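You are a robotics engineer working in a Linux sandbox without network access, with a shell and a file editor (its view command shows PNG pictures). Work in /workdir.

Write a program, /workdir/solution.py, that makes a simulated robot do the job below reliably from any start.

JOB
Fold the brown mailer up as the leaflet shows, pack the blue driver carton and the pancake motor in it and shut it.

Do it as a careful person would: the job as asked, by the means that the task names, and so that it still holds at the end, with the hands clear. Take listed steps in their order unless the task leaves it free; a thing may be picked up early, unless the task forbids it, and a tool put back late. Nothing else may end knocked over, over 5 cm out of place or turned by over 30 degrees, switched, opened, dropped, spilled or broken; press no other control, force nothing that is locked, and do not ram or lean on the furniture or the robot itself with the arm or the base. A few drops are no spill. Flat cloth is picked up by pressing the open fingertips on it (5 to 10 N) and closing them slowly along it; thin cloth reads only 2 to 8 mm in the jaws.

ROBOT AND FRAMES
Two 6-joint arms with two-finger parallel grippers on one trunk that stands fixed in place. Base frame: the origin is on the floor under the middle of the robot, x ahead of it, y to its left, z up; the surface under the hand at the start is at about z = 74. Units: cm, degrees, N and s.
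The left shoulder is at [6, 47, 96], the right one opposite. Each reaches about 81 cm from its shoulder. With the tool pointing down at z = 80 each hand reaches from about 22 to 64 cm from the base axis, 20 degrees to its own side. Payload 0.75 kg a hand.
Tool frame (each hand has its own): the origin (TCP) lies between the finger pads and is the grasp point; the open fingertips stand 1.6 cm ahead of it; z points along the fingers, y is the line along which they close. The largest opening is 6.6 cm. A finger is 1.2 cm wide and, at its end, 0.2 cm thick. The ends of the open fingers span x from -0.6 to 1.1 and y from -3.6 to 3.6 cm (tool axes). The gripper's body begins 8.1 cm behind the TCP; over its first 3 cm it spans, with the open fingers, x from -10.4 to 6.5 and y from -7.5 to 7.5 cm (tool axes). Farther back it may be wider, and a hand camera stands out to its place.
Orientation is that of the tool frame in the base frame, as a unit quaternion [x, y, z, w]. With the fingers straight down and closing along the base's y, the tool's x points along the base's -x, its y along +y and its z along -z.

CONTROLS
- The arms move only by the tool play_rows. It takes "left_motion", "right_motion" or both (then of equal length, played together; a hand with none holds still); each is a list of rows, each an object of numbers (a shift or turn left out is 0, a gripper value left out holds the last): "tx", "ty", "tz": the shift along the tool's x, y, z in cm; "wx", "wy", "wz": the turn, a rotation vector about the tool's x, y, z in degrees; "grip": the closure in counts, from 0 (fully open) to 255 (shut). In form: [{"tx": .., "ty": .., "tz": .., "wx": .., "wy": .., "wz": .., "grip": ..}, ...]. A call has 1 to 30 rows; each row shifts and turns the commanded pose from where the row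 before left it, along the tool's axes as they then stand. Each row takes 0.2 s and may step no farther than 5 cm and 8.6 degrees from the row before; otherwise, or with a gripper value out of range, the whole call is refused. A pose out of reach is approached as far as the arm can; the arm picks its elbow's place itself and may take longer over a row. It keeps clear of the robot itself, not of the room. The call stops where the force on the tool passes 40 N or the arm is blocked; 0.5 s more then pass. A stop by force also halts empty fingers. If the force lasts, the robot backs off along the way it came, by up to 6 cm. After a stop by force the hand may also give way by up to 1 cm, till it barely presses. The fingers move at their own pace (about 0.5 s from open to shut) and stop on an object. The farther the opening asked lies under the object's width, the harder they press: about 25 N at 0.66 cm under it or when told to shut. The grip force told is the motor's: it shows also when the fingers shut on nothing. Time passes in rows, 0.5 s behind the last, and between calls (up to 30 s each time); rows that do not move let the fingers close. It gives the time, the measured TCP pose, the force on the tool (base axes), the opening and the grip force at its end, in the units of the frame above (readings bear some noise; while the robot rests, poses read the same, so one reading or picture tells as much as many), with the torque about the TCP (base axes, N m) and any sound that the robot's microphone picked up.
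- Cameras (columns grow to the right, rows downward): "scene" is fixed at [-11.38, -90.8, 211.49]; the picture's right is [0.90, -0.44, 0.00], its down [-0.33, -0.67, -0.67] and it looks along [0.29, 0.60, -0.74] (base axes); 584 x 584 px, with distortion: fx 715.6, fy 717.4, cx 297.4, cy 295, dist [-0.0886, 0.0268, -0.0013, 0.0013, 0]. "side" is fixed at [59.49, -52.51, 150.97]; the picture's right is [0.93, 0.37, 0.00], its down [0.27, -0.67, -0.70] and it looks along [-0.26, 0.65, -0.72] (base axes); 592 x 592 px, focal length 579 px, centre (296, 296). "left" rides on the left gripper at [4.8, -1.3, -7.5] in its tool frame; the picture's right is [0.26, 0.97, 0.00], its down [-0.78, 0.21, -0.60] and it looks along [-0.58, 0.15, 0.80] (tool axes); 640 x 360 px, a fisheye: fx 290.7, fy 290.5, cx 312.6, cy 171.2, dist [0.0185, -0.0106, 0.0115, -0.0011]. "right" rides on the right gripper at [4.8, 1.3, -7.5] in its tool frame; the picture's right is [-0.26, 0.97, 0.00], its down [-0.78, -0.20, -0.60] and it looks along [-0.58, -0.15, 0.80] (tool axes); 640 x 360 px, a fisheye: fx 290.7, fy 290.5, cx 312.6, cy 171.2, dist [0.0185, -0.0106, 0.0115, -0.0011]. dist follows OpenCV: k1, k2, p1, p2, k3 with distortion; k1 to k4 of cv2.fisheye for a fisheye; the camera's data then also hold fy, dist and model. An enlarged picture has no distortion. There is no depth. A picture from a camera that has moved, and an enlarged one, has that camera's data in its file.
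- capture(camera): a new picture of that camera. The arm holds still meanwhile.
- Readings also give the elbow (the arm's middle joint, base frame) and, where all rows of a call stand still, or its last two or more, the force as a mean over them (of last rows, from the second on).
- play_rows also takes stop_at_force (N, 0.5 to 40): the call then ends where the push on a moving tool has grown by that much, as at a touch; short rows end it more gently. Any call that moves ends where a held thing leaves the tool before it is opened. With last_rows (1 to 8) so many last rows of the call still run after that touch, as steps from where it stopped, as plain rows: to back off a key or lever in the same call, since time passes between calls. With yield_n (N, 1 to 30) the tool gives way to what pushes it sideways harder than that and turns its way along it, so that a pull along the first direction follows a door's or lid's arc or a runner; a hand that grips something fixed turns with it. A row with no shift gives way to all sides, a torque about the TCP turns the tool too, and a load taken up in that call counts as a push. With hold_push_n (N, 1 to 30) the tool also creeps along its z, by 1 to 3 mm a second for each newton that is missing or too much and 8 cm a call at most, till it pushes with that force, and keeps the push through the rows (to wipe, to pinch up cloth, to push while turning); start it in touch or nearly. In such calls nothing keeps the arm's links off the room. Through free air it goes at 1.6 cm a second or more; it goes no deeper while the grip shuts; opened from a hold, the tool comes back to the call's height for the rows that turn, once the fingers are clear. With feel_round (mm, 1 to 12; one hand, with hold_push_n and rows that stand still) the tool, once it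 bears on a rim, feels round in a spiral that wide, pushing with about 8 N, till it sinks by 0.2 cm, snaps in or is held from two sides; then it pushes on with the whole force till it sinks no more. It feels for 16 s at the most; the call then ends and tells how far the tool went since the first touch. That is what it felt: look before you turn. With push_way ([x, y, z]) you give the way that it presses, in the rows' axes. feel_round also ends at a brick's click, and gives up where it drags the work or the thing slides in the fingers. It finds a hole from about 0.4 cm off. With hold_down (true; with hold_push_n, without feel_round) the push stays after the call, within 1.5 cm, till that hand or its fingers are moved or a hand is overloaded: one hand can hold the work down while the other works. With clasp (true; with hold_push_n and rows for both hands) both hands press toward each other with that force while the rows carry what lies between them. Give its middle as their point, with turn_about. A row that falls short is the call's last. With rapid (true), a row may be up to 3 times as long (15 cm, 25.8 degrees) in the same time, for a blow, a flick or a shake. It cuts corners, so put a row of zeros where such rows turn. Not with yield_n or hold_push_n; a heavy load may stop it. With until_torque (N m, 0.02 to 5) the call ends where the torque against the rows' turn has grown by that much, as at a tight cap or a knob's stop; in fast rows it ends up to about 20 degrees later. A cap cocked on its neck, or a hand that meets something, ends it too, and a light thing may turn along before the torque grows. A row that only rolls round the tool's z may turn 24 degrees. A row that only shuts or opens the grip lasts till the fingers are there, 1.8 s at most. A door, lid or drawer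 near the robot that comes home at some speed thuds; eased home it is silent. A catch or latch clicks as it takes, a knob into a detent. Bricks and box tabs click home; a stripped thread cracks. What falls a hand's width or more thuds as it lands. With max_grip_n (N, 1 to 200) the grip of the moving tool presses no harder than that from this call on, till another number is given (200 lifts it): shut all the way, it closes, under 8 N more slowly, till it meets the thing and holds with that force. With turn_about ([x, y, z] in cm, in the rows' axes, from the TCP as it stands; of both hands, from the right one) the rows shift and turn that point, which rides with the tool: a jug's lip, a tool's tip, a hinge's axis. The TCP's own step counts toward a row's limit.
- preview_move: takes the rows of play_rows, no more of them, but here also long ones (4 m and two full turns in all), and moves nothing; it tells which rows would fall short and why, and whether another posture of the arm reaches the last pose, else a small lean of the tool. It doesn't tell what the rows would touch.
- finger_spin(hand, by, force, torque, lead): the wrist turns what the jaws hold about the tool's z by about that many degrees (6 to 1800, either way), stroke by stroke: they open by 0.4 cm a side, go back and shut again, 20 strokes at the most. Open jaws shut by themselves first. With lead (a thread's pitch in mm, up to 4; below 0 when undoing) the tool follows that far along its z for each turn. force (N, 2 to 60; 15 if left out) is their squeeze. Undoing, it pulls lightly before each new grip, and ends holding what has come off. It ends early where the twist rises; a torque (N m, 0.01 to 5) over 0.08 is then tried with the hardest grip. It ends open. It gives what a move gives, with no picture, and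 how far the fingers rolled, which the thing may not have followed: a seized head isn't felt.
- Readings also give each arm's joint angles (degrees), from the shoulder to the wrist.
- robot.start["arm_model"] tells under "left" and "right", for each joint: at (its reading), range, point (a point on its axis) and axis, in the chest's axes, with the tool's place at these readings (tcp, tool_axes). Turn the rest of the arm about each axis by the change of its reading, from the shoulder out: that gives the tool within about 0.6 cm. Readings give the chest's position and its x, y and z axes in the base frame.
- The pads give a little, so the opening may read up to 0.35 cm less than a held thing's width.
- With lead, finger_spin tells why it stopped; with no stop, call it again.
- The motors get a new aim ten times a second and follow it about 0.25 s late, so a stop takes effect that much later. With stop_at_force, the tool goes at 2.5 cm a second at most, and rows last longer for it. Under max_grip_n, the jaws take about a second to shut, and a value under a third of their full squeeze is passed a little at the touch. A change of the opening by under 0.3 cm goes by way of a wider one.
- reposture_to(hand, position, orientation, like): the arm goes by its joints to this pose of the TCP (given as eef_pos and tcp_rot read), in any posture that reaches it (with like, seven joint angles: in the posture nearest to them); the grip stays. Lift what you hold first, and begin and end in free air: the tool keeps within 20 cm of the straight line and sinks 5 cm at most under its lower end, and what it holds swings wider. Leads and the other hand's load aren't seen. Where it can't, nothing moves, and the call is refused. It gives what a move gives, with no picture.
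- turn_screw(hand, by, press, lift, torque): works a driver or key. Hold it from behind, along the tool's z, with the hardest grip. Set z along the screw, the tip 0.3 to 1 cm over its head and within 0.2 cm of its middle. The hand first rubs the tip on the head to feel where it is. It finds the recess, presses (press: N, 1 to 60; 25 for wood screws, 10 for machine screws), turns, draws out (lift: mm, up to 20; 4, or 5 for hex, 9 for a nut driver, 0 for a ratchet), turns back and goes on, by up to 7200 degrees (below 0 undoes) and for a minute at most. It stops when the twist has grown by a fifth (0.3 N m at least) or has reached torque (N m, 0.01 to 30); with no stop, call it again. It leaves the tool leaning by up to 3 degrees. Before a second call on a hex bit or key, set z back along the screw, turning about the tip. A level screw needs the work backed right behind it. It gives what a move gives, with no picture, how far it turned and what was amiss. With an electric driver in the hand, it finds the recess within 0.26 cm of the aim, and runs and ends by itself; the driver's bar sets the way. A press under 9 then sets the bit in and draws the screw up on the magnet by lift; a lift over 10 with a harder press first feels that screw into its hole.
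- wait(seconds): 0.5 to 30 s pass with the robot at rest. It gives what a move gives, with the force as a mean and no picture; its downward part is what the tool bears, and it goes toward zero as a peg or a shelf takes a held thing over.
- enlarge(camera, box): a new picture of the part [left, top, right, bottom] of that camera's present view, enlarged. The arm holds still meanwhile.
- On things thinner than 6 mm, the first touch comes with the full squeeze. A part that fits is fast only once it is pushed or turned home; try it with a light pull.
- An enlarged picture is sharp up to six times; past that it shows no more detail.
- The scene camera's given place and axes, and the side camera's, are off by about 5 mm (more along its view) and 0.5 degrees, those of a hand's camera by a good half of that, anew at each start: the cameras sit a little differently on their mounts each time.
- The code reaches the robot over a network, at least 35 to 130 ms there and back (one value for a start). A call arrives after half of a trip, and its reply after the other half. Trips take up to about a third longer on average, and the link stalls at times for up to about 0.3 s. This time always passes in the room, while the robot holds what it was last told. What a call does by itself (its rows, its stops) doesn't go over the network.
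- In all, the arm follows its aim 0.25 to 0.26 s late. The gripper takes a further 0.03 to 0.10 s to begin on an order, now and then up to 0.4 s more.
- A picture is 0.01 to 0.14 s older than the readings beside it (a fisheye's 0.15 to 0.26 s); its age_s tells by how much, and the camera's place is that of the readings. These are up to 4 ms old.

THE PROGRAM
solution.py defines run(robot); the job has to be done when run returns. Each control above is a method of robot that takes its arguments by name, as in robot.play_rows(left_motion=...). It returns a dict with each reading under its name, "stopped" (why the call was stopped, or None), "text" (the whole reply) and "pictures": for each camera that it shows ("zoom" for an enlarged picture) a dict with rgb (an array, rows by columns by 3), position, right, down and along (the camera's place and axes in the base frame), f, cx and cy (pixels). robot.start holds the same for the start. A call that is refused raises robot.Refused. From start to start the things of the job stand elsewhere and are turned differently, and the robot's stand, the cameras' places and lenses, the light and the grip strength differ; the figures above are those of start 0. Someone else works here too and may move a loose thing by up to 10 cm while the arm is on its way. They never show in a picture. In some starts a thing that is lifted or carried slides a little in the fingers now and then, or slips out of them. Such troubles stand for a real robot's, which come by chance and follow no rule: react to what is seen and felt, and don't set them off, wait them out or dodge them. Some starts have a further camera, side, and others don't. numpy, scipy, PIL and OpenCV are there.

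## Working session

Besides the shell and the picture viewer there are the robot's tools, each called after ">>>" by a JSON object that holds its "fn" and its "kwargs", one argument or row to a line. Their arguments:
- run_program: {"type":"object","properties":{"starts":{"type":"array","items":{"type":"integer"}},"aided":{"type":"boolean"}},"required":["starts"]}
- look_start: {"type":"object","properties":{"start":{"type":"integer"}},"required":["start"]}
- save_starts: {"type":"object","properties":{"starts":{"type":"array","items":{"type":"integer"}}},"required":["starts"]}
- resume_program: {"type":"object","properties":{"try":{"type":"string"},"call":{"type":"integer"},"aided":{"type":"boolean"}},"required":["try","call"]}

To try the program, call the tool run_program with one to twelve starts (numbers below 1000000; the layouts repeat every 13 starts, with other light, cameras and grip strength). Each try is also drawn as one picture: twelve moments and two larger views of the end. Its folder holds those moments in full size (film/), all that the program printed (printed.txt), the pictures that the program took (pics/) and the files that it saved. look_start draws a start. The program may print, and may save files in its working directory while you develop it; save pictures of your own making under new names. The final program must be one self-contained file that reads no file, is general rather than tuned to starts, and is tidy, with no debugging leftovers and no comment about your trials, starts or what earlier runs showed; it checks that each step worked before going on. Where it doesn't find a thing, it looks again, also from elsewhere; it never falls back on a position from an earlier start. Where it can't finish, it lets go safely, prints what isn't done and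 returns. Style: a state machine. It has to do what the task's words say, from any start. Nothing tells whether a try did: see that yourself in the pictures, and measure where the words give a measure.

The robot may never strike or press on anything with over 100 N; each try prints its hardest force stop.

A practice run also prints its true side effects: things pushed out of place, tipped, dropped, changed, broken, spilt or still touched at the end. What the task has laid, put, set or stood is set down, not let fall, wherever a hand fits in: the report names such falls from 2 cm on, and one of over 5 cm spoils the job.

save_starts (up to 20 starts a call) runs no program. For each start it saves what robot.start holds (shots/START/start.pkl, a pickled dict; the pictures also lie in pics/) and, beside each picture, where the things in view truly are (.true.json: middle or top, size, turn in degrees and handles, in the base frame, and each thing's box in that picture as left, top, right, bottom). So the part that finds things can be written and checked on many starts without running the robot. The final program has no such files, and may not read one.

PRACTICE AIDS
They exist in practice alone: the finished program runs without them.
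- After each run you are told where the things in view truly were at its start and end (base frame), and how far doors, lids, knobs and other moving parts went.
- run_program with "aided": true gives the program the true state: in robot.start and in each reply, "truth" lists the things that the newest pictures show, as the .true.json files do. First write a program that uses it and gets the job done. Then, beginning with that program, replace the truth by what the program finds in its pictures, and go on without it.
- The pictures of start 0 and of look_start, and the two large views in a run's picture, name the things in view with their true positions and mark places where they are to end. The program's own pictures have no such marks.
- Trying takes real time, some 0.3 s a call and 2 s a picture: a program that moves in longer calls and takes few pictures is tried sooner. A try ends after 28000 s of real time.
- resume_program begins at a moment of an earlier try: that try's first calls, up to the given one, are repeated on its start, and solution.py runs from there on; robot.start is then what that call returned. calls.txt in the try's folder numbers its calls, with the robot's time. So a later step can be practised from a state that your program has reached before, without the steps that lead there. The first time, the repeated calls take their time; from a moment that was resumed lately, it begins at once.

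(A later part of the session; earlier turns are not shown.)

```bash
cd /workdir && cat src/20_mailer.py && cat src/40_job.py
```

```text
# ---------------------------------------------------------------- the mailer
# Its own axes: u runs from the front wall to the lid, v to the left, z up from the table.

CARD = 0.3
Panel = namedtuple("Panel", "parent pivot axis outline")


def cut_blank():
    panels = {}

    def add(name, parent, pivot, axis, outline):
        panels[name] = Panel(parent, vec(*pivot, 0), vec(*axis, 0), np.array(outline, float))

    def both_halves(half):
        return half + [(u, -v) for u, v in half[::-1] if v]

    add("floor", None, (0, 0), (0, 0), both_halves([(-5.9, 9.83), (5.9, 9.83)]))
    add("front", "floor", (-5.9, 0), (0, 1), both_halves([(-5.9, 9.48), (-12.19, 9.48), (-12.19, 1.05), (-11.45, 0.74), (-11.14, 0)]))
    add("back", "floor", (5.9, 0), (0, -1), both_halves([(5.9, 9.48), (12.23, 9.48)]))
    add("lid", "back", (12.23, 0), (0, -1), both_halves([(12.23, 8.72), (23.65, 8.72)]))
    add("tuck", "lid", (23.65, 0), (0, -1), both_halves([(23.65, 8.27), (27.4, 8.27), (28.4, 8.0), (29.1, 7.3), (29.38, 6.3)]))
    ear = [(6.23, 9.48), (12.03, 9.48), (11.82, 12.55), (10.4, 15.08), (6.65, 15.08), (6.23, 14.62)]
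    inner = [(5.68, 16.82), (5.35, 23.0), (4.28, 23.0), (4.1, 23.33), (2.2, 23.33), (2.03, 23.0)]
    wing = [(12.48, 8.72), (23.07, 8.72), (21.15, 14.15), (17.35, 14.15), (15.4, 12.9), (13.8, 11.5), (12.8, 10.05)]
    for side, m in SIGN.items():
        for name, parent, v, outline in (
                ("front ear", "front", 9.48, [(-u, v) for u, v in ear]),
                ("back ear", "back", 9.48, ear),
                ("outer", "floor", 9.83, [(-6.05, 9.83), (6.05, 9.83), (6.05, 16.14), (-6.05, 16.14)]),
                ("top", side + " outer", 16.14, [(-5.68, 16.14), (5.68, 16.14), (5.68, 16.82), (-5.68, 16.82)]),
                ("inner", side + " top", 16.82, inner + [(-u, v) for u, v in inner[::-1]]),
                ("wing", "lid", 8.72, wing)):
            add(side + " " + name, parent, (0, m * v), (m, 0), [(u, m * w) for u, w in outline])
    return panels


PANELS = cut_blank()
HINGES = list(PANELS)[1:]


class Mailer:
    """The mailer's place on the table and the angles of its creases (0 is flat)."""

    def __init__(self, x, y, yaw, angles=None):
        self.place = vec(x, y, yaw)
        self.angles = {**dict.fromkeys(HINGES, 0.0), **(angles or {})}

    def copy(self, **angles):
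        return Mailer(*self.place, {**self.angles, **angles})

    @property
    def axes(self):
        return rz(self.place[2])

    def point(self, u, v, z):
        return vec(*self.place[:2], TABLE) + self.axes @ vec(u, v, z)

    def frames(self):
        """For each panel the turn and shift that take it from the flat blank to where it is."""
        frames = {"floor": (self.axes, self.point(0, 0, CARD / 2))}
        for name in HINGES:
            panel = PANELS[name]
            R, t = frames[panel.parent]
            Q = turn(panel.axis * self.angles[name])
            frames[name] = R @ Q, t + R @ (panel.pivot - Q @ panel.pivot)
        return frames

    def spot(self, name, u, v, z=0, **angles):
        """Where, in the mailer's axes, the point u, v, z of a flat panel has got to, or would with other angles."""
        R, t = Mailer(0, 0, 0, {**self.angles, **{key.replace("_", " "): a for key, a in angles.items()}}).frames()[name]
        return R @ vec(u, v, z) + t - TABLE * UP


# ---------------------------------------------------------------- the job
# Poses are written for the left hand in the mailer's axes and mirrored for the right one.

WIDE = 6.6
TIP = vec(0.4, 0, FINGER_END)
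WORK_PLACE = vec(34.8, 8, 24)
SQUARE_PLACE = vec(35, 0, 0)


def tilt(out=0, back=0, spin=0):
    """Fingers down, the hand spun about them and then leaning to its own side and toward the robot."""
    return turn((-out, -back, 0)) @ rz(spin) @ DOWN


def pad(gap):
    """The end of one finger's pad; the sign of gap picks the finger."""
    return TIP + vec(0, gap / 2, 0)


def closure(gap):
    return 255 * (1 - gap / WIDE)


def other(hand):
    return HANDS[hand == "left"]


class Job(Eyes):
    def way(self, hand, point, attitude, tip=TIP, grip=None, push=(0, 0, 0), off=0):
        """The pose that puts the tool's point tip there, or off cm short of it."""
        M = np.diag([1, SIGN[hand], 1])
        R = self.box.axes @ M @ attitude @ M
        return Way(self.box.point(*M @ point) - R @ M @ tip - off * R[:, 2], R, grip, self.box.axes @ M @ push)

    def where(self, hand, tip=TIP):
        """Where the tool's point tip is, in the terms of way."""
        M = np.diag([1, SIGN[hand], 1])
        p, R = self.arms[hand].pose
        return M @ self.box.axes.T @ (p + R @ M @ tip - self.box.point(0, 0, 0))

    def go(self, hand, path, speed=3.0, **options):
        return self.move({hand: path}, speed, **options)

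    def park(self, hand, grip=None):
        return self.way(hand, (-2, 27, 14), tilt(), grip=grip)

    def press(self, hand, point, attitude, force, tip=TIP):
        """Set the tip down from just above the point and bear on it. Gives the height at which it stands."""
        self.go(hand, self.way(hand, point + 0.7 * UP, attitude, tip), 2, free=True)
        self.go(hand, [self.way(hand, point, attitude, tip), self.way(hand, point, attitude, tip, push=-force * UP)], 0.4, rest=1)
        self.show(f'pressed {self.where(hand, tip)}', (hand,))
        return self.where(hand, tip)[2]

    def lift(self, hands, by=3.0):
        goals = {hand: self.arms[hand].goal for hand in hands}
        self.move({hand: [Way(goal.p + 0.3 * UP, goal.R), Way(goal.p + by * UP, goal.R)] for hand, goal in goals.items()}, 1.5, free=True)

    def back_off(self):
        """Draw both hands out along their fingers and raise them."""
        paths = {}
        for hand, arm in self.arms.items():
            p, R = arm.pose
            out = p - 5 * R[:, 2] * (p[2] < TABLE + 12)
            paths[hand] = [Way(out, R), Way(vec(*out[:2], max(out[2], TABLE + 10)), R)]
        self.move(paths, 1.5, free=True, max_grip_n=200)

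    def drag(self, place):
        spot, attitude = vec(0, 19.5, CARD), tilt(12)
        def both(up=0, grip=None):
            return {hand: self.way(hand, spot + up * UP, attitude, grip=grip) for hand in HANDS}
        self.move(both(10, SHUT), 4, free=True, swing=True)
        self.move(both(0.7), 2, free=True)
        self.move(both(), 0.4, rest=4, hold_push_n=6)
        start, steps = self.box.place, []
        for share in (0.25, 0.5, 0.75, 1):
            self.box.place = start + share * (place - start)
            steps.append(both())
        self.move({hand: [step[hand] for step in steps] for hand in HANDS}, 0.3, rest=2, hold_push_n=6)
        self.lift(HANDS, 6)
        self.look('dragged')

    def hold(self, hand, spot, attitude, force=15, brace=0, above=9):
        """Pin the card to the table with shut fingertips, braced by brace newtons along u."""
        self.go(hand, self.way(hand, vec(*spot, above), attitude, grip=SHUT), 4, free=True, swing=True)
        self.press(hand, vec(*spot, CARD), attitude, force)
        if brace:
            self.go(hand, self.way(hand, (*spot, CARD), attitude, push=(brace, 0, -force)))

    def hook(self, hand, pivot, axis, edge, heading, follow, force=8):
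        """Start a flat flap by friction: a fingertip slides along the table into its edge, pushes on it and goes up.

        Gives the poses along the flap's arc, in which the hand turns with it for follow degrees.
        """
        pivot, outward, edge = vec(*pivot, 0), vec(cos(heading), sin(heading), 0), vec(*edge, 0)
        attitude, finger = turn(8 * np.cross(UP, outward)) @ tilt(spin=heading - 78), pad(WIDE) - (0.5, 0, 0)
        start = edge + 0.8 * outward

        def raised(angle, out=0, push=force):
            Q = turn(axis * angle)
            return self.way(hand, pivot + Q @ (edge + out * outward - pivot), turn(axis * min(angle, follow)) @ attitude, finger,
                            push=Q @ (min(1, angle / 15) * UP / 5 - outward) * push)

        self.go(hand, self.way(hand, start + 4 * UP, attitude, finger, OPEN), 4, free=True, swing=True)
        edge[2] = self.press(hand, start, attitude, 2, finger)
        self.go(hand, [self.way(hand, edge, attitude, finger, push=-down * UP - inward * outward)
                       for down, inward in ((1, 2), (3, force), (0, force))], 0.12, rest=1)
        self.show(f'at edge {self.where(hand, finger)}')
        self.go(hand, raised(np.degrees(2 / np.linalg.norm(np.cross(axis, edge - pivot)))), 0.15)
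        self.show(f'started {self.where(hand, finger)}')
        return raised

    def crease_back(self):
        self.hold("right", (0, -0.5), tilt(25, 14), 15, brace=3)
        top = 42
        raised = self.hook("left", (5.9, 0), PANELS["back"].axis, (22.65, 9.9), 19.5, top)
        self.go("left", [raised(a) for a in np.linspace(11, top, 7)], 0.8, rest=5)
        self.go("left", [raised(0.8 * top, 0, 4), raised(0.55 * top, 0, 2), raised(0.45 * top, 1, 0), raised(top, 2, 0)], 1.5, free=True)
        self.lift(["right"], 8)
        self.look('creased')

    def front_wall(self):
        hand, finger, v = "right", pad(-WIDE), 7.0

        def arc(angle, r, along=0):
            attitude = tilt(np.interp(angle, (70, 150), (6, 28)), np.interp(angle, (0, 40, 100, 150), (20, 22, 10, 2)), -90)
            return self.way(hand, vec(-5.9 - r * cos(angle), v, r * sin(angle)), attitude, finger, push=along * vec(sin(angle), 0, cos(angle)))

        bend = self.box.angles["back"]
        self.move({hand: arc(15, 9)._replace(grip=OPEN), "left": self.way("left", (14, 2, 7), tilt(15, 5), grip=SHUT)}, 4, free=True, swing=True)
        self.go("left", self.way("left", (14, 2, 1 + 8 * sin(bend)), tilt(15, 5)), free=True)
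        self.go("left", [self.way("left", (14, 2, CARD), tilt(15, 5), push=-f * UP) for f in (0, 6)], 0.6)
        self.peek('pinned', (-3, 0, 2), 14, hs=HANDS)
        reach = 6.2 - 8.4 * sin(min(bend, 13) - 2.3)
        self.go(hand, [arc(3, 7.2), arc(3, reach)], 1, rest=1)
        self.peek(f'under {self.where(hand, finger)}', (-7, -7, 2), 10, hs=HANDS)
        self.lift(["left"], 6)
        self.peek('let go', (-7, -7, 2), 10, hs=HANDS)
        spot, attitude = vec(3, -3, CARD), tilt(40, -14)
        self.go("left", [self.way("left", spot + 5 * UP, attitude), self.way("left", spot + 1.5 * UP, attitude)], free=True)
        self.go("left", [self.way("left", spot, attitude, push=-8 * UP), self.way("left", spot, attitude, push=(-2, 0, -15))], 0.4)
        self.peek(f'held {self.where(hand, finger)}', (-7, -7, 2), 10, hs=HANDS)
        P = (-7, -7, 2)
        self.go(hand, [arc(8, min(reach, 5.3), 3), arc(22, 5.1, 4), arc(40, 5.1, 4)], 0.5)
        self.peek('40', P, 10, hs=HANDS)
        self.go(hand, [arc(a, 5.2, np.interp(a, (130, 150), (4.5, 10))) for a in np.linspace(55, 153, 10)], 1)
        self.call("wait", seconds=5)
        self.peek(f'bent {self.where(hand, finger)}', P, 10, hs=HANDS)
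        self.go(hand, [arc(a, 5.2) for a in (140, 125, 110, 95, 80, 72)] + [arc(76, 11)], 1.2, free=True)
        self.box.angles["front"] = 83
        self.lift(["left"], 8)
        self.look('front done')

    def back_wall(self):
        """Carry the lid over in the open left hand, which straddles the tuck's edge."""
        hand, finger, r = "left", pad(WIDE), 19.5

        def arc(angle, v=6.5, along=0):
            lean = [np.interp(angle, (0, 100, 150), ends) for ends in ((60, 60, 46), (0, 0, -28), (0, -80, -90))]
            return self.way(hand, vec(5.9 + r * cos(angle), v, r * sin(angle)), tilt(*lean), finger, OPEN, along * vec(-sin(angle), 0, cos(angle)))

        bend = self.box.angles["back"]
        low = np.clip(bend - 8, 1, 60)
        self.go(hand, arc(low + 15, 14), 4, free=True, swing=True)
        self.hold("right", (-1, 0), tilt(30, 8), 15)
        self.go(hand, [arc(low, 10), arc(low)], 1.5, free=True)
        self.peek('under', (20, 8, 2), 10, hs=HANDS)
        if bend < 25:
            self.go(hand, [arc(a, along=1.3) for a in np.linspace(low + 10, 66, 6)], 2, rest=10)
            self.peek('66', hs=HANDS)
            self.go(hand, [arc(a) for a in (55, 45, 35, 27)], 2, free=True)
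        self.lift(["right"], 2)
        self.go("right", self.way("right", (0, 15, 2), tilt(45)), free=True)
        self.look('hopped', hs=HANDS)
        self.press("right", vec(0, 15, CARD), tilt(45), 15)
        self.go(hand, [arc(a, along=min(1.3, (a - 30) / 30)) for a in np.linspace(35, 100, 7)], 2)
        self.peek('100', hs=HANDS)
        self.go(hand, [arc(a, along=1.4) for a in np.linspace(110, 146, 5)], 2)
        self.call("wait", seconds=5)
        self.go(hand, [arc(a) for a in np.linspace(135, 72, 7)] + [arc(72, 17)], 3, free=True)
        self.box.angles["back"] = 78
        self.look('back up')

    def overbend_back(self):
        """Press the back wall far over from behind, so that it springs back no farther than upright."""
        hand = "left"

        def arc(angle, force=0, r=5.4, v=2):
            lean = [np.interp(angle, (75, 100, 150), ends) for ends in ((25, 25, 10), (-56, -42, -20))]
            point = self.box.spot("back", 5.9 + r, v, -CARD / 2, back=angle)
            slope = np.interp(angle, (80, 135), (35, 80))
            return self.way(hand, point, tilt(*lean, -30), grip=SHUT, push=-force * vec(cos(slope), 0, sin(slope)))

        bend = self.box.angles["back"]
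        self.go(hand, arc(bend - 18, 0, 15, 20), 4, free=True, swing=True)
        self.go(hand, [arc(bend - 18, 0, 15), arc(bend - 16)], 3, free=True)
        self.peek('behind', (5, 0, 6), 14, hs=HANDS)
        self.go(hand, [arc(a, f) for a, f in ((85, 1), (100, 3), (115, 4), (130, 6))], 0.6)
        self.peek('130', (5, 0, 6), 14, hs=HANDS)
        self.go(hand, [arc(a, f) for a, f in ((140, 10), (152, 14))], 0.4)
        self.call("wait", seconds=5)
        self.peek(f'151 {self.where(hand)}', (5, 0, 6), 14, hs=HANDS)
        self.go(hand, [arc(a, f) for a, f in ((140, 3), (125, 1), (110, 0), (95, 0), (72, 0))], 0.8)
        self.go(hand, [arc(65, 0, 15), arc(65, 0, 15, 20)], 3, free=True)
        self.lift(["right"], 6)
        self.look('back done')

    def fold_ear(self, hand, wall):
        """Sweep an ear round with shut fingers, well past the square, so that it stays about square."""
        ear, m = f"left {wall} ear", 1 if wall == "back" else -1

        def arc(angle, along=0, reach=13.8):
            point, ahead = (self.box.spot(ear, m * 9.6, reach, z, **{ear: angle}) for z in (-CARD, 1 - CARD))
            return self.way(hand, point, tilt(63, np.interp(angle, (0, 150), (-5, 15)), -72) if m > 0 else tilt(63, -12, -85), grip=SHUT, push=along * (ahead - point))

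        start = self.box.angles[f"{hand} {wall} ear"] - 22
        self.go(hand, arc(start, 0, 19), 4, free=True, swing=True)
        self.go(hand, arc(start), 2, free=True)
        self.go(hand, [arc(a, 1.7) for a in np.linspace(start + 25, 152, 9)], 1)
        self.peek('bent', (0, 8 * SIGN[hand], 3), 10, hs=HANDS)
        self.call("wait", seconds=4)
        self.go(hand, [arc(130), arc(105), arc(80), arc(75, 0, 19)], 2, free=True)
        self.peek('ear', (0, 8 * SIGN[hand], 3), 10, hs=HANDS)

    def ears(self, hand):
        self.enter(other(hand), 15)
        self.look('held')
        for wall in ("front", "back"):
            self.fold_ear(hand, wall)
        self.go(hand, Way(self.arms[hand].goal.p + self.box.axes @ vec(0, 8 * SIGN[hand], 5), self.arms[hand].goal.R), free=True)
        self.look('ears')

    def crease_side(self, hand):
        raised = self.hook(hand, (0, 16.48), vec(1, 0, 0), (0.4, 23.0), 90, 0)
        self.go(hand, [raised(a, 0, 12) for a in (24, 34, 44, 54)], 0.2, rest=8)
        self.peek('hooked', (0, 18 * SIGN[hand], 4), 10, hs=HANDS)
        self.go(hand, [raised(42, 0, 10), raised(30, 0, 5), raised(28, 1, 0), raised(35, 6, 0)], 0.6, free=True)
        self.look('let go', (0, 14 * SIGN[hand], 4), 12, hs=HANDS)

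    def square(self, hand, wall):
        """Nudge a wall upright again from outside, the back one by the lid's wing: folding its ears has opened it."""
        m, r, v, attitude, over = (1, 13.3, 12, tilt(70, -15), 96) if wall == "back" else (-1, 4.5, 8.4, tilt(50), 90)

        def arc(angle, v=v):
            return self.way(hand, (m * (6.5 + r * cos(angle)), v, r * sin(angle)), attitude, grip=SHUT)

        self.go(hand, self.way(hand, (m * 9, 21, 9), attitude, grip=SHUT), 4, free=True, swing=True)
        self.go(hand, [arc(55, v + 5), arc(55)], 3, free=True)
        self.go(hand, [arc(70), arc(over)], r / 8, rest=2)
        self.peek(wall, (0, 8 * SIGN[hand], 3), 10, hs=HANDS)
        self.go(hand, [arc(80), arc(65)], r / 10)
        self.go(hand, [arc(60, v + 5), self.way(hand, (m * 9, 21, 9), attitude)], 3, free=True)

    def side_wall(self, hand):
        """One hand raises the side flap and backs it, the other rolls the inner wall down till its tabs click."""
        P = (0, 9 * SIGN[hand], 4)
        roller = other(hand)

        def outside(v, z, out=62, gap=3.2, down=0, inward=0):
            return self.way(hand, (0.6, v, z), tilt(out, 6), pad(-gap), closure(gap), vec(0, -inward, -down))

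        def inside(v, z, outward=0, down=0):
            return self.way(roller, (-0.9, -v, z), tilt(29, 9, 90), TIP + (0.5, 0, 0), push=(0, -outward, -down))

        self.go(hand, outside(26, 10, 50, 0), 4, free=True, swing=True)
        self.go(hand, [outside(24, 1.6, 50, 0), outside(21.5, 1.2, 50, 0)], 2, free=True)
        self.go(hand, [outside(18.7, 1.4, 50, 0), outside(17.4, 3.6, 55, 0), outside(15.9, 5.9, 58, 0), outside(13.3, 7.9), outside(10, 9), outside(7.6, 8.6), outside(8.2, 7.3, down=5)], 0.8)
        self.peek('up', P, 9, hs=HANDS)
        self.go(roller, [self.way(roller, (-1.2, 3.3, z), tilt(20, 8, 90)) for z in (0.6, 4)] + [inside(0, 10), inside(6.2, 9.8)], 2, free=True)
        self.peek('over', P, 9, hs=HANDS)
        self.move({hand: [outside(8.2, 7.3, down=5), outside(8.2, 7, down=8), outside(8.3, 6.9, down=8, inward=2), outside(8.3, 6.9, down=8, inward=5), outside(8.3, 6.9, down=5, inward=8)],
                   roller: [inside(6.2, 6.5, 0, 3), inside(6.3, 4.8, 1, 3), inside(7.2, 3.1, 2, 3), inside(8.3, 2.1, 5, 3), inside(9, 1.5, 8, 3)]}, 0.4, rest=3)
        self.peek('rolled', P, 9, hs=HANDS)
        self.move({hand: outside(8.3, 6.9, down=3, inward=5), roller: inside(9, 0.75, 6, 15)}, 0.3, rest=3)
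        self.look('floor', P, 9, hs=HANDS)
        self.go(hand, [outside(8.6, 7.8), outside(11, 9), outside(11, 9, gap=0), outside(8.6, 8, 58, 0)], 1.5, free=True)
        self.peek('off', P, 9, hs=HANDS)
        self.go(hand, [outside(8.6, 6.8, 58, 0, down) for down in (10, 26)], 0.4, rest=10)
        self.peek('pressed', P, 9, hs=HANDS)
        self.side_off(hand)

    def side_off(self, hand):
        roller = other(hand)
        self.go(hand, [self.way(hand, (0.6, v, z), tilt(58, 6)) for v, z in ((8.6, 7.2), (10, 9), (22, 11))], 2, free=True)
        self.go(roller, [self.way(roller, (-0.9, -v, z), tilt(29, 9, 90)) for v, z in ((8.4, 1), (7, 2), (3, 11))], 2, free=True)
        self.look('side', (0, 0, 4), 14)

    def enter(self, hand, force):
        """Pin the floor between the standing walls."""
        self.go(hand, self.way(hand, (-1.2, 26, 12), tilt(20, 8, 90), grip=SHUT), 4, free=True, swing=True)
        self.hold(hand, (-1.2, 3.3), tilt(20, 8, 90), force, above=11)

    def leave(self, hand):
        self.go(hand, [self.way(hand, (-1.2, v, z), tilt(20, 8, 90)) for v, z in ((3.3, 0.6), (4, 10), (26, 12))], free=True)

    def shift(self, hand, at, to, yaw):
        R = rz(yaw) @ DOWN
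        def over(xy, z, grip=None):
            return Way(vec(*xy, TABLE + FINGER_END + z), R, grip)
        self.go(hand, over(at, 8, OPEN), 4, free=True, swing=True)
        self.go(hand, over(at, 0.35), 2, free=True)
        self.go(hand, over(at, 0.35, SHUT), rest=4, max_grip_n=15)
        self.go(hand, [over(at, 1.5), over(to, 1.5), over(to, 0.3)], 2)
        self.go(hand, over(to, 0.3, OPEN), rest=2)
        self.go(hand, over(to, 10), 3, free=True, max_grip_n=200)

    def pack(self, hand, at, yaw, width):
        """Pick a thing up across its width and set it down in this hand's half of the mailer."""
        attitude, wide = tilt(0, 8, 180), closure(width + 0.7)
        R = rz(yaw + 180) @ attitude
        def over(z, grip=None):
            return Way(vec(*at, TABLE + z) - R @ TIP, R, grip)
        self.go(hand, over(12, OPEN), 4, free=True, swing=True)
        self.go(hand, over(0.35), 2, free=True)
        self.go(hand, over(0.35, SHUT), rest=4, max_grip_n=20)
        self.go(hand, over(11), 2, free=True)
        self.show(f'gap {self.arms[hand].gap}')
        self.go(hand, self.way(hand, (-0.5, 26, 11), attitude), 3, free=True, swing=True)
        self.go(hand, self.way(hand, (-0.5, 3.2, 9.5), attitude), 3, free=True)
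        self.go(hand, self.way(hand, (-0.3, 3.2, CARD + 0.4), attitude), 1.5, free=True)
        self.peek('down', (0, 0, 4), 12, hs=HANDS)
        self.go(hand, self.way(hand, (-0.3, 3.2, CARD + 0.4), attitude, grip=wide), rest=3)
        self.go(hand, [self.way(hand, (-0.5, v, z), attitude) for v, z in ((3.2, 3), (3.2, 9.5), (26, 11))], 3, free=True, max_grip_n=200)
        self.look('packed', (0, 0, 4), 12)

    def on_lid(self, v, ahead, r=8.0):
        """The point r up the lid and ahead of its inner face's middle plane."""
        return self.box.spot("lid", 12.23 + r, v, ahead)

    def straddle(self, hand, first, second, attitude, push=(0, 0, 0)):
        """The pose with one pad's end at the first point and the other plumb with the second, leaning like attitude."""
        z, span = attitude[:, 2], second - first
        span[2] = -span[:2] @ z[:2] / z[2]
        y = unit(span) * np.sign(span @ attitude[:, 1])
        gap = min(WIDE, np.linalg.norm(span))
        return self.way(hand, first + unit(span) * gap / 2, np.column_stack([np.cross(y, z), y, z]), grip=closure(gap), push=push)

    def wings(self):
        """Both hands at once: one finger backs the lid from the front while the other brings the wing round."""
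        def turning(hand, angle, up=0):
            v, ahead, out, back = (np.interp(angle, (0, 60, 108), ends) for ends in ((7.0, 6.4, 5.2), (0.7, 0.8, 0.7), (10, 10, 10), (25, 33, 33)))
            first = self.on_lid(v, ahead + max(0, -angle / 25))
            second = self.box.spot("left wing", 20.23, 12.7, np.interp(angle, (0, 80), (-1.3, -0.6)), left_wing=angle)
            pose = self.straddle(hand, first, second, tilt(out, back, 20))
            return pose._replace(p=pose.p + up * UP)
        def both(pose, *steps):
            return {hand: [pose(hand, *step) for step in steps] for hand in HANDS}
        self.move({hand: self.way(hand, (-1, 24, 22), tilt(0, 20, -15), grip=OPEN) for hand in HANDS}, 4, free=True, swing=True)
        self.move(both(turning, (-18, 11), (-18,)), 2, free=True)
        self.peek('astride', (5, 0, 13), 16, hs=HANDS)
        for part in ((0, 20, 40), (60, 80), (95, 108)):
            self.move(both(turning, *[(a,) for a in part]), 0.6, rest=2)
            self.peek(f'{part}', (5, 0, 13), 16, hs=HANDS)
        self.call("wait", seconds=3)
        self.move(both(turning, (90,), (70,), (50,), (35,), (35, 11)), 1.5, free=True)
        self.look('wings', (5, 0, 13), 16, hs=HANDS)

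    def pinch_wings(self):
        """Squeeze each wing far over against the lid, so that it springs back no farther than square."""
        def pinching(hand, angle, out=0):
            second = self.box.spot("left wing", 19.5, 12.7, np.interp(angle, (90, 150), (-0.6, -0.15)), left_wing=angle) + out * vec(0, 1, 0.6)
            first = vec(self.on_lid(0, np.interp(angle, (90, 120), (-0.8, -0.15)), 7.3)[0], *second[1:])
            return self.straddle(hand, first, second, tilt(45, 0, 90))
        def both(*steps):
            return {hand: [pinching(hand, *step) for step in steps] for hand in HANDS}
        start = min(self.box.angles[hand + " wing"] for hand in HANDS) - 12
        self.move(both((start, 8)), 4, free=True, swing=True)
        self.move(both((start, 0)), 2, free=True)
        self.peek('astride', (5, 0, 13), 16, hs=HANDS)
        for part in ((70, 90), (110, 130), (145, 160)):
            self.move(both(*[(a,) for a in part]), 0.6, rest=2)
            self.peek(f'{part}', (5, 0, 13), 16, hs=HANDS)
        self.call("wait", seconds=4)
        self.peek('dwelt', (5, 0, 13), 16, hs=HANDS)
        self.move(both((140,), (120,), (100,), (85,), (80, 10)), 1.5, free=True)
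        self.look('wings', (5, 0, 13), 16, hs=HANDS)

    def behind(self, hand, off=0, v=5.5, force=0):
        """Shut fingertips behind the back wall, so that the mailer can't slide away."""
        return self.way(hand, self.box.spot("back", 11, v, -0.5 - off), tilt(48, -32), grip=SHUT, push=(-force, 0, 0))

    def crease_tuck(self, hand):
        """Pinch the tuck from above and turn it about its crease."""
        upright = self.box.angles["back"] + self.box.angles["lid"] - 90
        stop = other(hand)

        def turned(angle, gap=0, push=0, off=0):
            point = self.box.spot("tuck", 23.65 + 1.2, -3.5, tuck=angle)
            return self.way(hand, point, ry(-angle - upright) @ tilt(22, 0, -90), grip=closure(gap), push=(push, 0, -push / 2), off=off)

        self.move({hand: turned(0, 4, off=8), stop: self.behind(stop, 2, 20)}, 4, free=True, swing=True)
        self.move({hand: turned(0, 4), stop: [self.behind(stop, 1.5), self.behind(stop)]}, 2, free=True)
        self.go(hand, turned(0), rest=3)
        self.peek('pinched', (5, 0, 13), 16, hs=HANDS)
        for part in ((15, 30), (50, 70), (82, 98)):
            self.move({hand: [turned(a, push=3) for a in part], stop: self.behind(stop, force=2)}, 1, rest=1)
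            self.peek(f'{part}', (5, 0, 13), 16, hs=HANDS)
        self.call("wait", seconds=4)
        self.move({hand: [turned(75, push=2), turned(52)], stop: self.behind(stop)}, 1.5)
        self.go(hand, [turned(52, 3), turned(50, 3, off=1), turned(50, 3, off=8)], 1.5, free=True)
        self.look('tuck', (5, 0, 13), 16, hs=HANDS)

    def shut(self, hand):
        """Straddle the tuck's crease, squeeze the tuck in and carry the lid over till the tuck is behind the front wall."""
        stop, v = other(hand), -3.5

        def corner(lid, tuck, down=0, inward=0, up=0):
            attitude = tilt(np.interp(lid, (10, 50), (26, 18)), np.interp(lid, (5, 60), (0, 25)), -90)
            front = self.box.spot("tuck", 23.65 + np.interp(tuck, (70, 105), (4.3, 3.6)), v, -0.25, lid=lid, tuck=tuck)
            crease, below = (self.box.spot("lid", 23.65, v, z, lid=lid) for z in (-0.15, 0.85))
            across, below = attitude[:, 1], below - crease
            gap = (crease - front) @ below / (across @ below) + np.interp(tuck, (80, 100, 113), (0.8, 0, -0.4))
            return self.way(hand, front + across * gap / 2 + up * UP, attitude, grip=closure(min(WIDE, gap)), push=(inward, 0, -down))

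        def on_top(lid, down):
            point = self.box.spot("lid", 19.7, v, -0.15, lid=lid)
            return self.way(hand, point, tilt(18, np.interp(lid, (66, 90), (25, 12)), -90), pad(WIDE), OPEN, -down * UP)

        lid, tuck = self.box.angles["lid"], self.box.angles["tuck"]
        self.go(hand, corner(lid, tuck, up=4.5), 4, free=True, swing=True)
        self.move({hand: corner(lid, tuck, up=1), stop: self.behind(stop)}, 2)
        self.peek('above', (5, 0, 10), 16, hs=HANDS)
        for part in (((lid + 4, 70, 3, 1), (lid + 8, 88, 4, 1)), ((28, 98, 3, 1), (40, 104, 3, 2)), ((48, 110, 3, 2), (54, 113, 2, 3)), ((62, 113, 3, 2),), ((70, 113, 4, 2),)):
            if part[0][0] > 45:
                self.box.angles["back"] = 90
            self.move({hand: [corner(*step) for step in part], stop: self.behind(stop, 0, 4.5, part[-1][3])}, 0.5, rest=1)
            self.peek(f'{part}', (0, 0, 9), 14, hs=HANDS)
        self.move({hand: [on_top(71, 4), on_top(74, 4)], stop: self.behind(stop, 1.5)}, 0.2)
        self.peek('opened', (0, 0, 6), 14, hs=HANDS)
        self.go(hand, [on_top(80, 6), on_top(93, 12)], 0.4)
        self.go(stop, self.behind(stop, 2, 20), free=True)
        self.call("wait", seconds=4)
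        self.peek('down', (0, 0, 6), 14, hs=HANDS)
        self.lift([hand], 10)
        self.look('shut', (0, 0, 6), 14, hs=HANDS)
        self.call("wait", seconds=20)
        self.look('shut', (0, 0, 6), 14, hs=HANDS)
```

```bash
cd /workdir && cat dev/dbg.py dev/r.py dev/b.sh dev/o.sh dev/mock.py dev/calfix.py
```

```text
import pickle, time, builtins
np.set_printoptions(precision=2,suppress=True,linewidth=200)
_out=open('out.txt','w')
def print(*a):
    _out.write(' '.join(map(str,a))+'\n'); _out.flush()
LONG={'front wall':'front','back wall':'back','lid':'lid','tuck flap':'tuck'}
for s_ in HANDS:
    for a_,b_ in (('front ear','front ear'),('back ear','back ear'),('outer wall','outer'),('wall top','top'),('inner wall','inner'),('lid wing','wing')): LONG[s_+' '+a_]=s_+' '+b_
SHORT={n:(n[0].upper()+''.join(w[0] for w in n.split()[1:]) if n not in('lid','tuck') else n) for n in HINGES}
class DRig(Rig):
    def __init__(s,robot):
        Rig.__init__(s,robot); s.T={}; s.n=0; s.A={}
        s.cams={c:{k:v for k,v in p.items() if k!='rgb'} for c,p in robot.start.get('pictures',{}).items()}
        s.note(robot.start)
    def note(s,r):
        s.fresh={t['name'].replace('brown mailer ',''):t for t in r.get('truth',[])}; s.T.update(s.fresh); s.t=r.get('time_s',getattr(s,'t',0))
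        s.A.update({LONG[n]:t['now'] for n,t in s.fresh.items() if 'now' in t})
    def call(s,name,**k):
        r=Rig.call(s,name,**k); s.n+=1; s.note(r)
        if r['stopped']: print('STOP',s.n,r['stopped'][:110] if not VERBOSE else r['text'])
        for l in r['text'].split('\n'):
            if 'sound' in l or 'click' in l or 'thud' in l or 'short' in l or 'heard' in l: print('   NOTE',s.n,l[:200])
        return r
    def move(s,*a,**k):
        s.swinging=k.get('swing',False); return Rig.move(s,*a,**k)
    def angles(s):
        m=s.T.get('brown mailer')
        if not m: return ''
        return f"box {m['centre']} {m['yaw']+90} t{m['tilt']} "+' '.join(f"{SHORT[LONG[n]]}={t['now']:.1f}" for n,t in sorted(s.fresh.items()) if 'now' in t and abs(t['now'])>=(1.5 if n.split()[-1] in ('ear','wing') else .6))
    def show(s,tag,hs=HANDS,ang=False):
        print(f'[{s.n} {s.t:.0f}s] {tag}',*[f'| {h[0]} e={s.arms[h].pose[0]-s.arms[h].goal[0]} F={s.arms[h].force.round().astype(int)}' for h in hs],'| '+s.angles() if ang else '')
    def zoom(s,P,half,cam='scene'):
        c=s.cams[cam]; u,v=project(c,P); k=half*c['f']/np.linalg.norm(P-c['position'])
        return s.call('enlarge',camera=cam,box=[int(max(0,u-k)),int(max(0,v-k)),int(min(583,u+k)),int(min(583,v+k))])
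    def true_box(s):
        m=s.T['brown mailer']; return Mailer(*m['centre'][:2],m['yaw']+90,s.A)
MOCK=False; VERBOSE=False
class Eyes(DRig):
    START=7
    def __init__(s,robot):
        DRig.__init__(s,robot); robot.job=s; s.moving=set(); s.box=Mailer(*WORK_PLACE)
        if not MOCK:
            for h in HANDS: s.arms[h].cal=np.array(CALFIX[(s.START,h)])
            if 'brown mailer' in s.T: s.box=s.true_box()
    def look(s,tag='',P=(0,0,3),half=22,cam='scene',hs=(),keep=False):
        if MOCK: return
        if cam in HANDS or cam not in s.cams:
            r=s.call('capture',camera=cam)
            if cam not in HANDS: s.cams[cam]={k:v for k,v in r['pictures'][cam].items() if k!='rgb'}
        else: s.zoom(s.box.point(*P),half,cam)
        s.show(tag,hs,True)
        if not keep and 'brown mailer' in s.T:
            b=s.true_box(); s.box=Mailer(*b.place,{**s.box.angles,**s.A})
    def on(s,hand,tip,panel):
        if MOCK: return ''
        s.zoom(s.box.point(10,0,3),20); b=s.true_box(); b.place=s.box.place; R,t=b.frames()[panel]; p,Q=s.arms[hand].pose
        return R.T@(p+Q@(tip*(1,SIGN[hand],1))-t)
    def peek(s,*a,**k): s.look(*a,keep=True,**k)

def attempt(j,f,*a,n=2,**k):
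    for i in range(n):
        try: return f(*a,**k)
        except Trouble as e:
            print('TROUBLE',str(e)[:80]); j.peek('trouble'); j.back_off(); j.look('backed off')
    raise SystemExit

def run(robot):
    j=Job(robot); j.look('start',(0,0,3),14)
    if MOCK: j.box=Mailer(35.1,2.9,-2,{'lid':5,'left wing':92,'right wing':92})
    j.box.angles.update({'front':90,'back':85.5,**{f'{a} {b}':90 for a in HANDS for b in ('front ear','back ear','outer','top','inner')}})
    if j.box.angles['lid']<1: j.box.angles['lid']=5
    j.move({h:j.way(h,(-1.2,28,18),tilt(15,0,-30)) for h in HANDS},4,free=True,swing=True)
    j.moving={'tuck'}
    j.crease_tuck('left')
    if MOCK: j.box.angles['tuck']=48
    j.moving={'tuck','lid','left wing','right wing'}
    j.shut('left')
#!/bin/bash
cd /workdir; cat src/00_head.py src/10_arm.py src/20_mailer.py dev/proj.py dev/calfix.py dev/dbg.py src/40_job.py "$@" > solution.py
#!/bin/bash
cd /workdir; d=$(ls -d runs/* | tail -1); cat $d/out.txt; tail -5 $d/printed.txt; python3 dev/m.py - "${1:--}" ${2:-400}; date +%T
exec(open('/workdir/dev/geo.py').read())
class Mock:
    class Refused(Exception): pass
    def __init__(s):
        s.q={'left':vec(16,9.4,79.6,0,91.9,16),'right':vec(30,20,79.6,0,80,30)}; s.gap={h:6.6 for h in HANDS}; s.t=0; s.job=None; s.start=s.reply(); s.n=0
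    def reply(s):
        r=dict(stopped=None,text='',time_s=s.t,pictures={})
        for h in HANDS:
            p,R=forward(h,s.q[h]); r.update({h+'_eef_pos':p,h+'_tcp_rot':Rotation.from_matrix(R).as_quat(),h+'_joint angles':np.insert(s.q[h],2,0),h+'_finger_gap':s.gap[h],h+'_wrist_force':[0,0,0]})
        return r
    def wait(s,seconds): s.t+=seconds; s.n+=1; return s.reply()
    def play_rows(s,left_motion=None,right_motion=None,**k):
        s.n+=1; M={h:m for h,m in zip(HANDS,(left_motion,right_motion)) if m}; W={}
        def low(key,v,lim):
            if v<lim: W[key]=min(W.get(key,99),v)
        for i in range(len(next(iter(M.values())))):
            for h,m in M.items():
                r=m[i]; p,R=forward(h,s.q[h]); p,R=p+R@vec(r['tx'],r['ty'],r['tz']),R@turn((r['wx'],r['wy'],r['wz']))
                q=inverse(h,p,R,s.q[h]); low(h[0]+' -jointstep',-np.abs(q-s.q[h]).max(),-13); s.q[h]=q
                if 'grip' in r: s.gap[h]=6.6*(1-r['grip']/255)
                low(h[0]+' q5',abs(q[4]),16); low(h[0]+' reach',60.6-np.linalg.norm(p-20*R[:,2]-shoulder(h)),2.5)
                for j in range(6): low(f'{h[0]} limit{j+1}',min(q[j]-LIMITS[0,j],LIMITS[1,j]-q[j]),4)
            if i%2 and i<len(next(iter(M.values())))-1: continue
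            P={h:parts(h,s.q[h],s.gap[h]) for h in HANDS}
            for h in M:
                for n,X in P[h].items():
                    if n!='tips': low(f'{h[0]} {n}-table',X[:,2].min()-74,1)
                    low(f'{h[0]} {n}-stand',np.hypot(np.maximum(0,X[:,0]-17.2),np.maximum(0,X[:,2]-84.5)).min(),1.0)
                    strict=getattr(s.job,'swinging',False)
                    if s.job and s.job.box and (n!='tips' or strict) and X[:,2].min()<100:
                        for pn,d in panel_dist(X,s.job.box).items():
                            if strict or pn not in s.job.moving: low(f'{h[0]} {n}-{pn}',d,1.5 if strict else .7)
            A,B=[np.vstack(list(P[h].values())) for h in HANDS]; low('hands',cKDTree(A).query(B,distance_upper_bound=3)[0].min(),2)
        s.t+=.2*(i+1)+.7
        import traceback; fr=[f for f in traceback.extract_stack() if f.name not in('call','move','play_rows','go','<module>','run','transit')][-2:]
        if W or '-v' in sys.argv: builtins.print(s.n,'/'.join(f'{f.name}:{f.lineno}' for f in fr),*[s.q[h].round().astype(int) for h in M],'; '.join(f'{k} {v:.1f}' for k,v in W.items()))
        return s.reply()
Arm.trail=lambda s,q: np.zeros((6,11)); SOFTNESS=0; MOCK=True
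r=Mock(); run(r); builtins.print('time',round(r.t),'calls',r.n)
CALFIX={(6, 'left'): [-0.258, -0.896, -0.244, 1.313, -0.475, 2.464, 0.042, 0.162, -0.064, -0.069, 0.184, -0.028, 0.039, -0.046, 0.048, -0.236, 0.149, 0.138, 0.253, 0.815, 0.007], (6, 'right'): [-1.458, -0.498, -0.79, 4.721, -0.98, 0.6, 0.293, -0.015, -0.629, 0.061, -0.204, -0.005, 0.023, 0.095, 0.155, -0.572, -0.372, -0.101, 0.307, 0.491, -0.041], (7, 'left'): [0.718, -0.491, -0.011, -1.62, 1.362, 1.109, -0.201, -0.004, -0.263, -0.201, 0.037, -0.017, 0.021, 0.008, -0.005, 0.631, -0.174, -0.009, 0.119, 0.33, -0.02], (7, 'right'): [0.543, -0.284, 0.596, -2.086, -0.334, 0.301, 0.043, 0.244, -0.415, -0.151, 0.101, 0.009, 0.027, 0.009, -0.128, 0.079, 0.315, 0.005, -0.395, -0.412, 0.015]}
```

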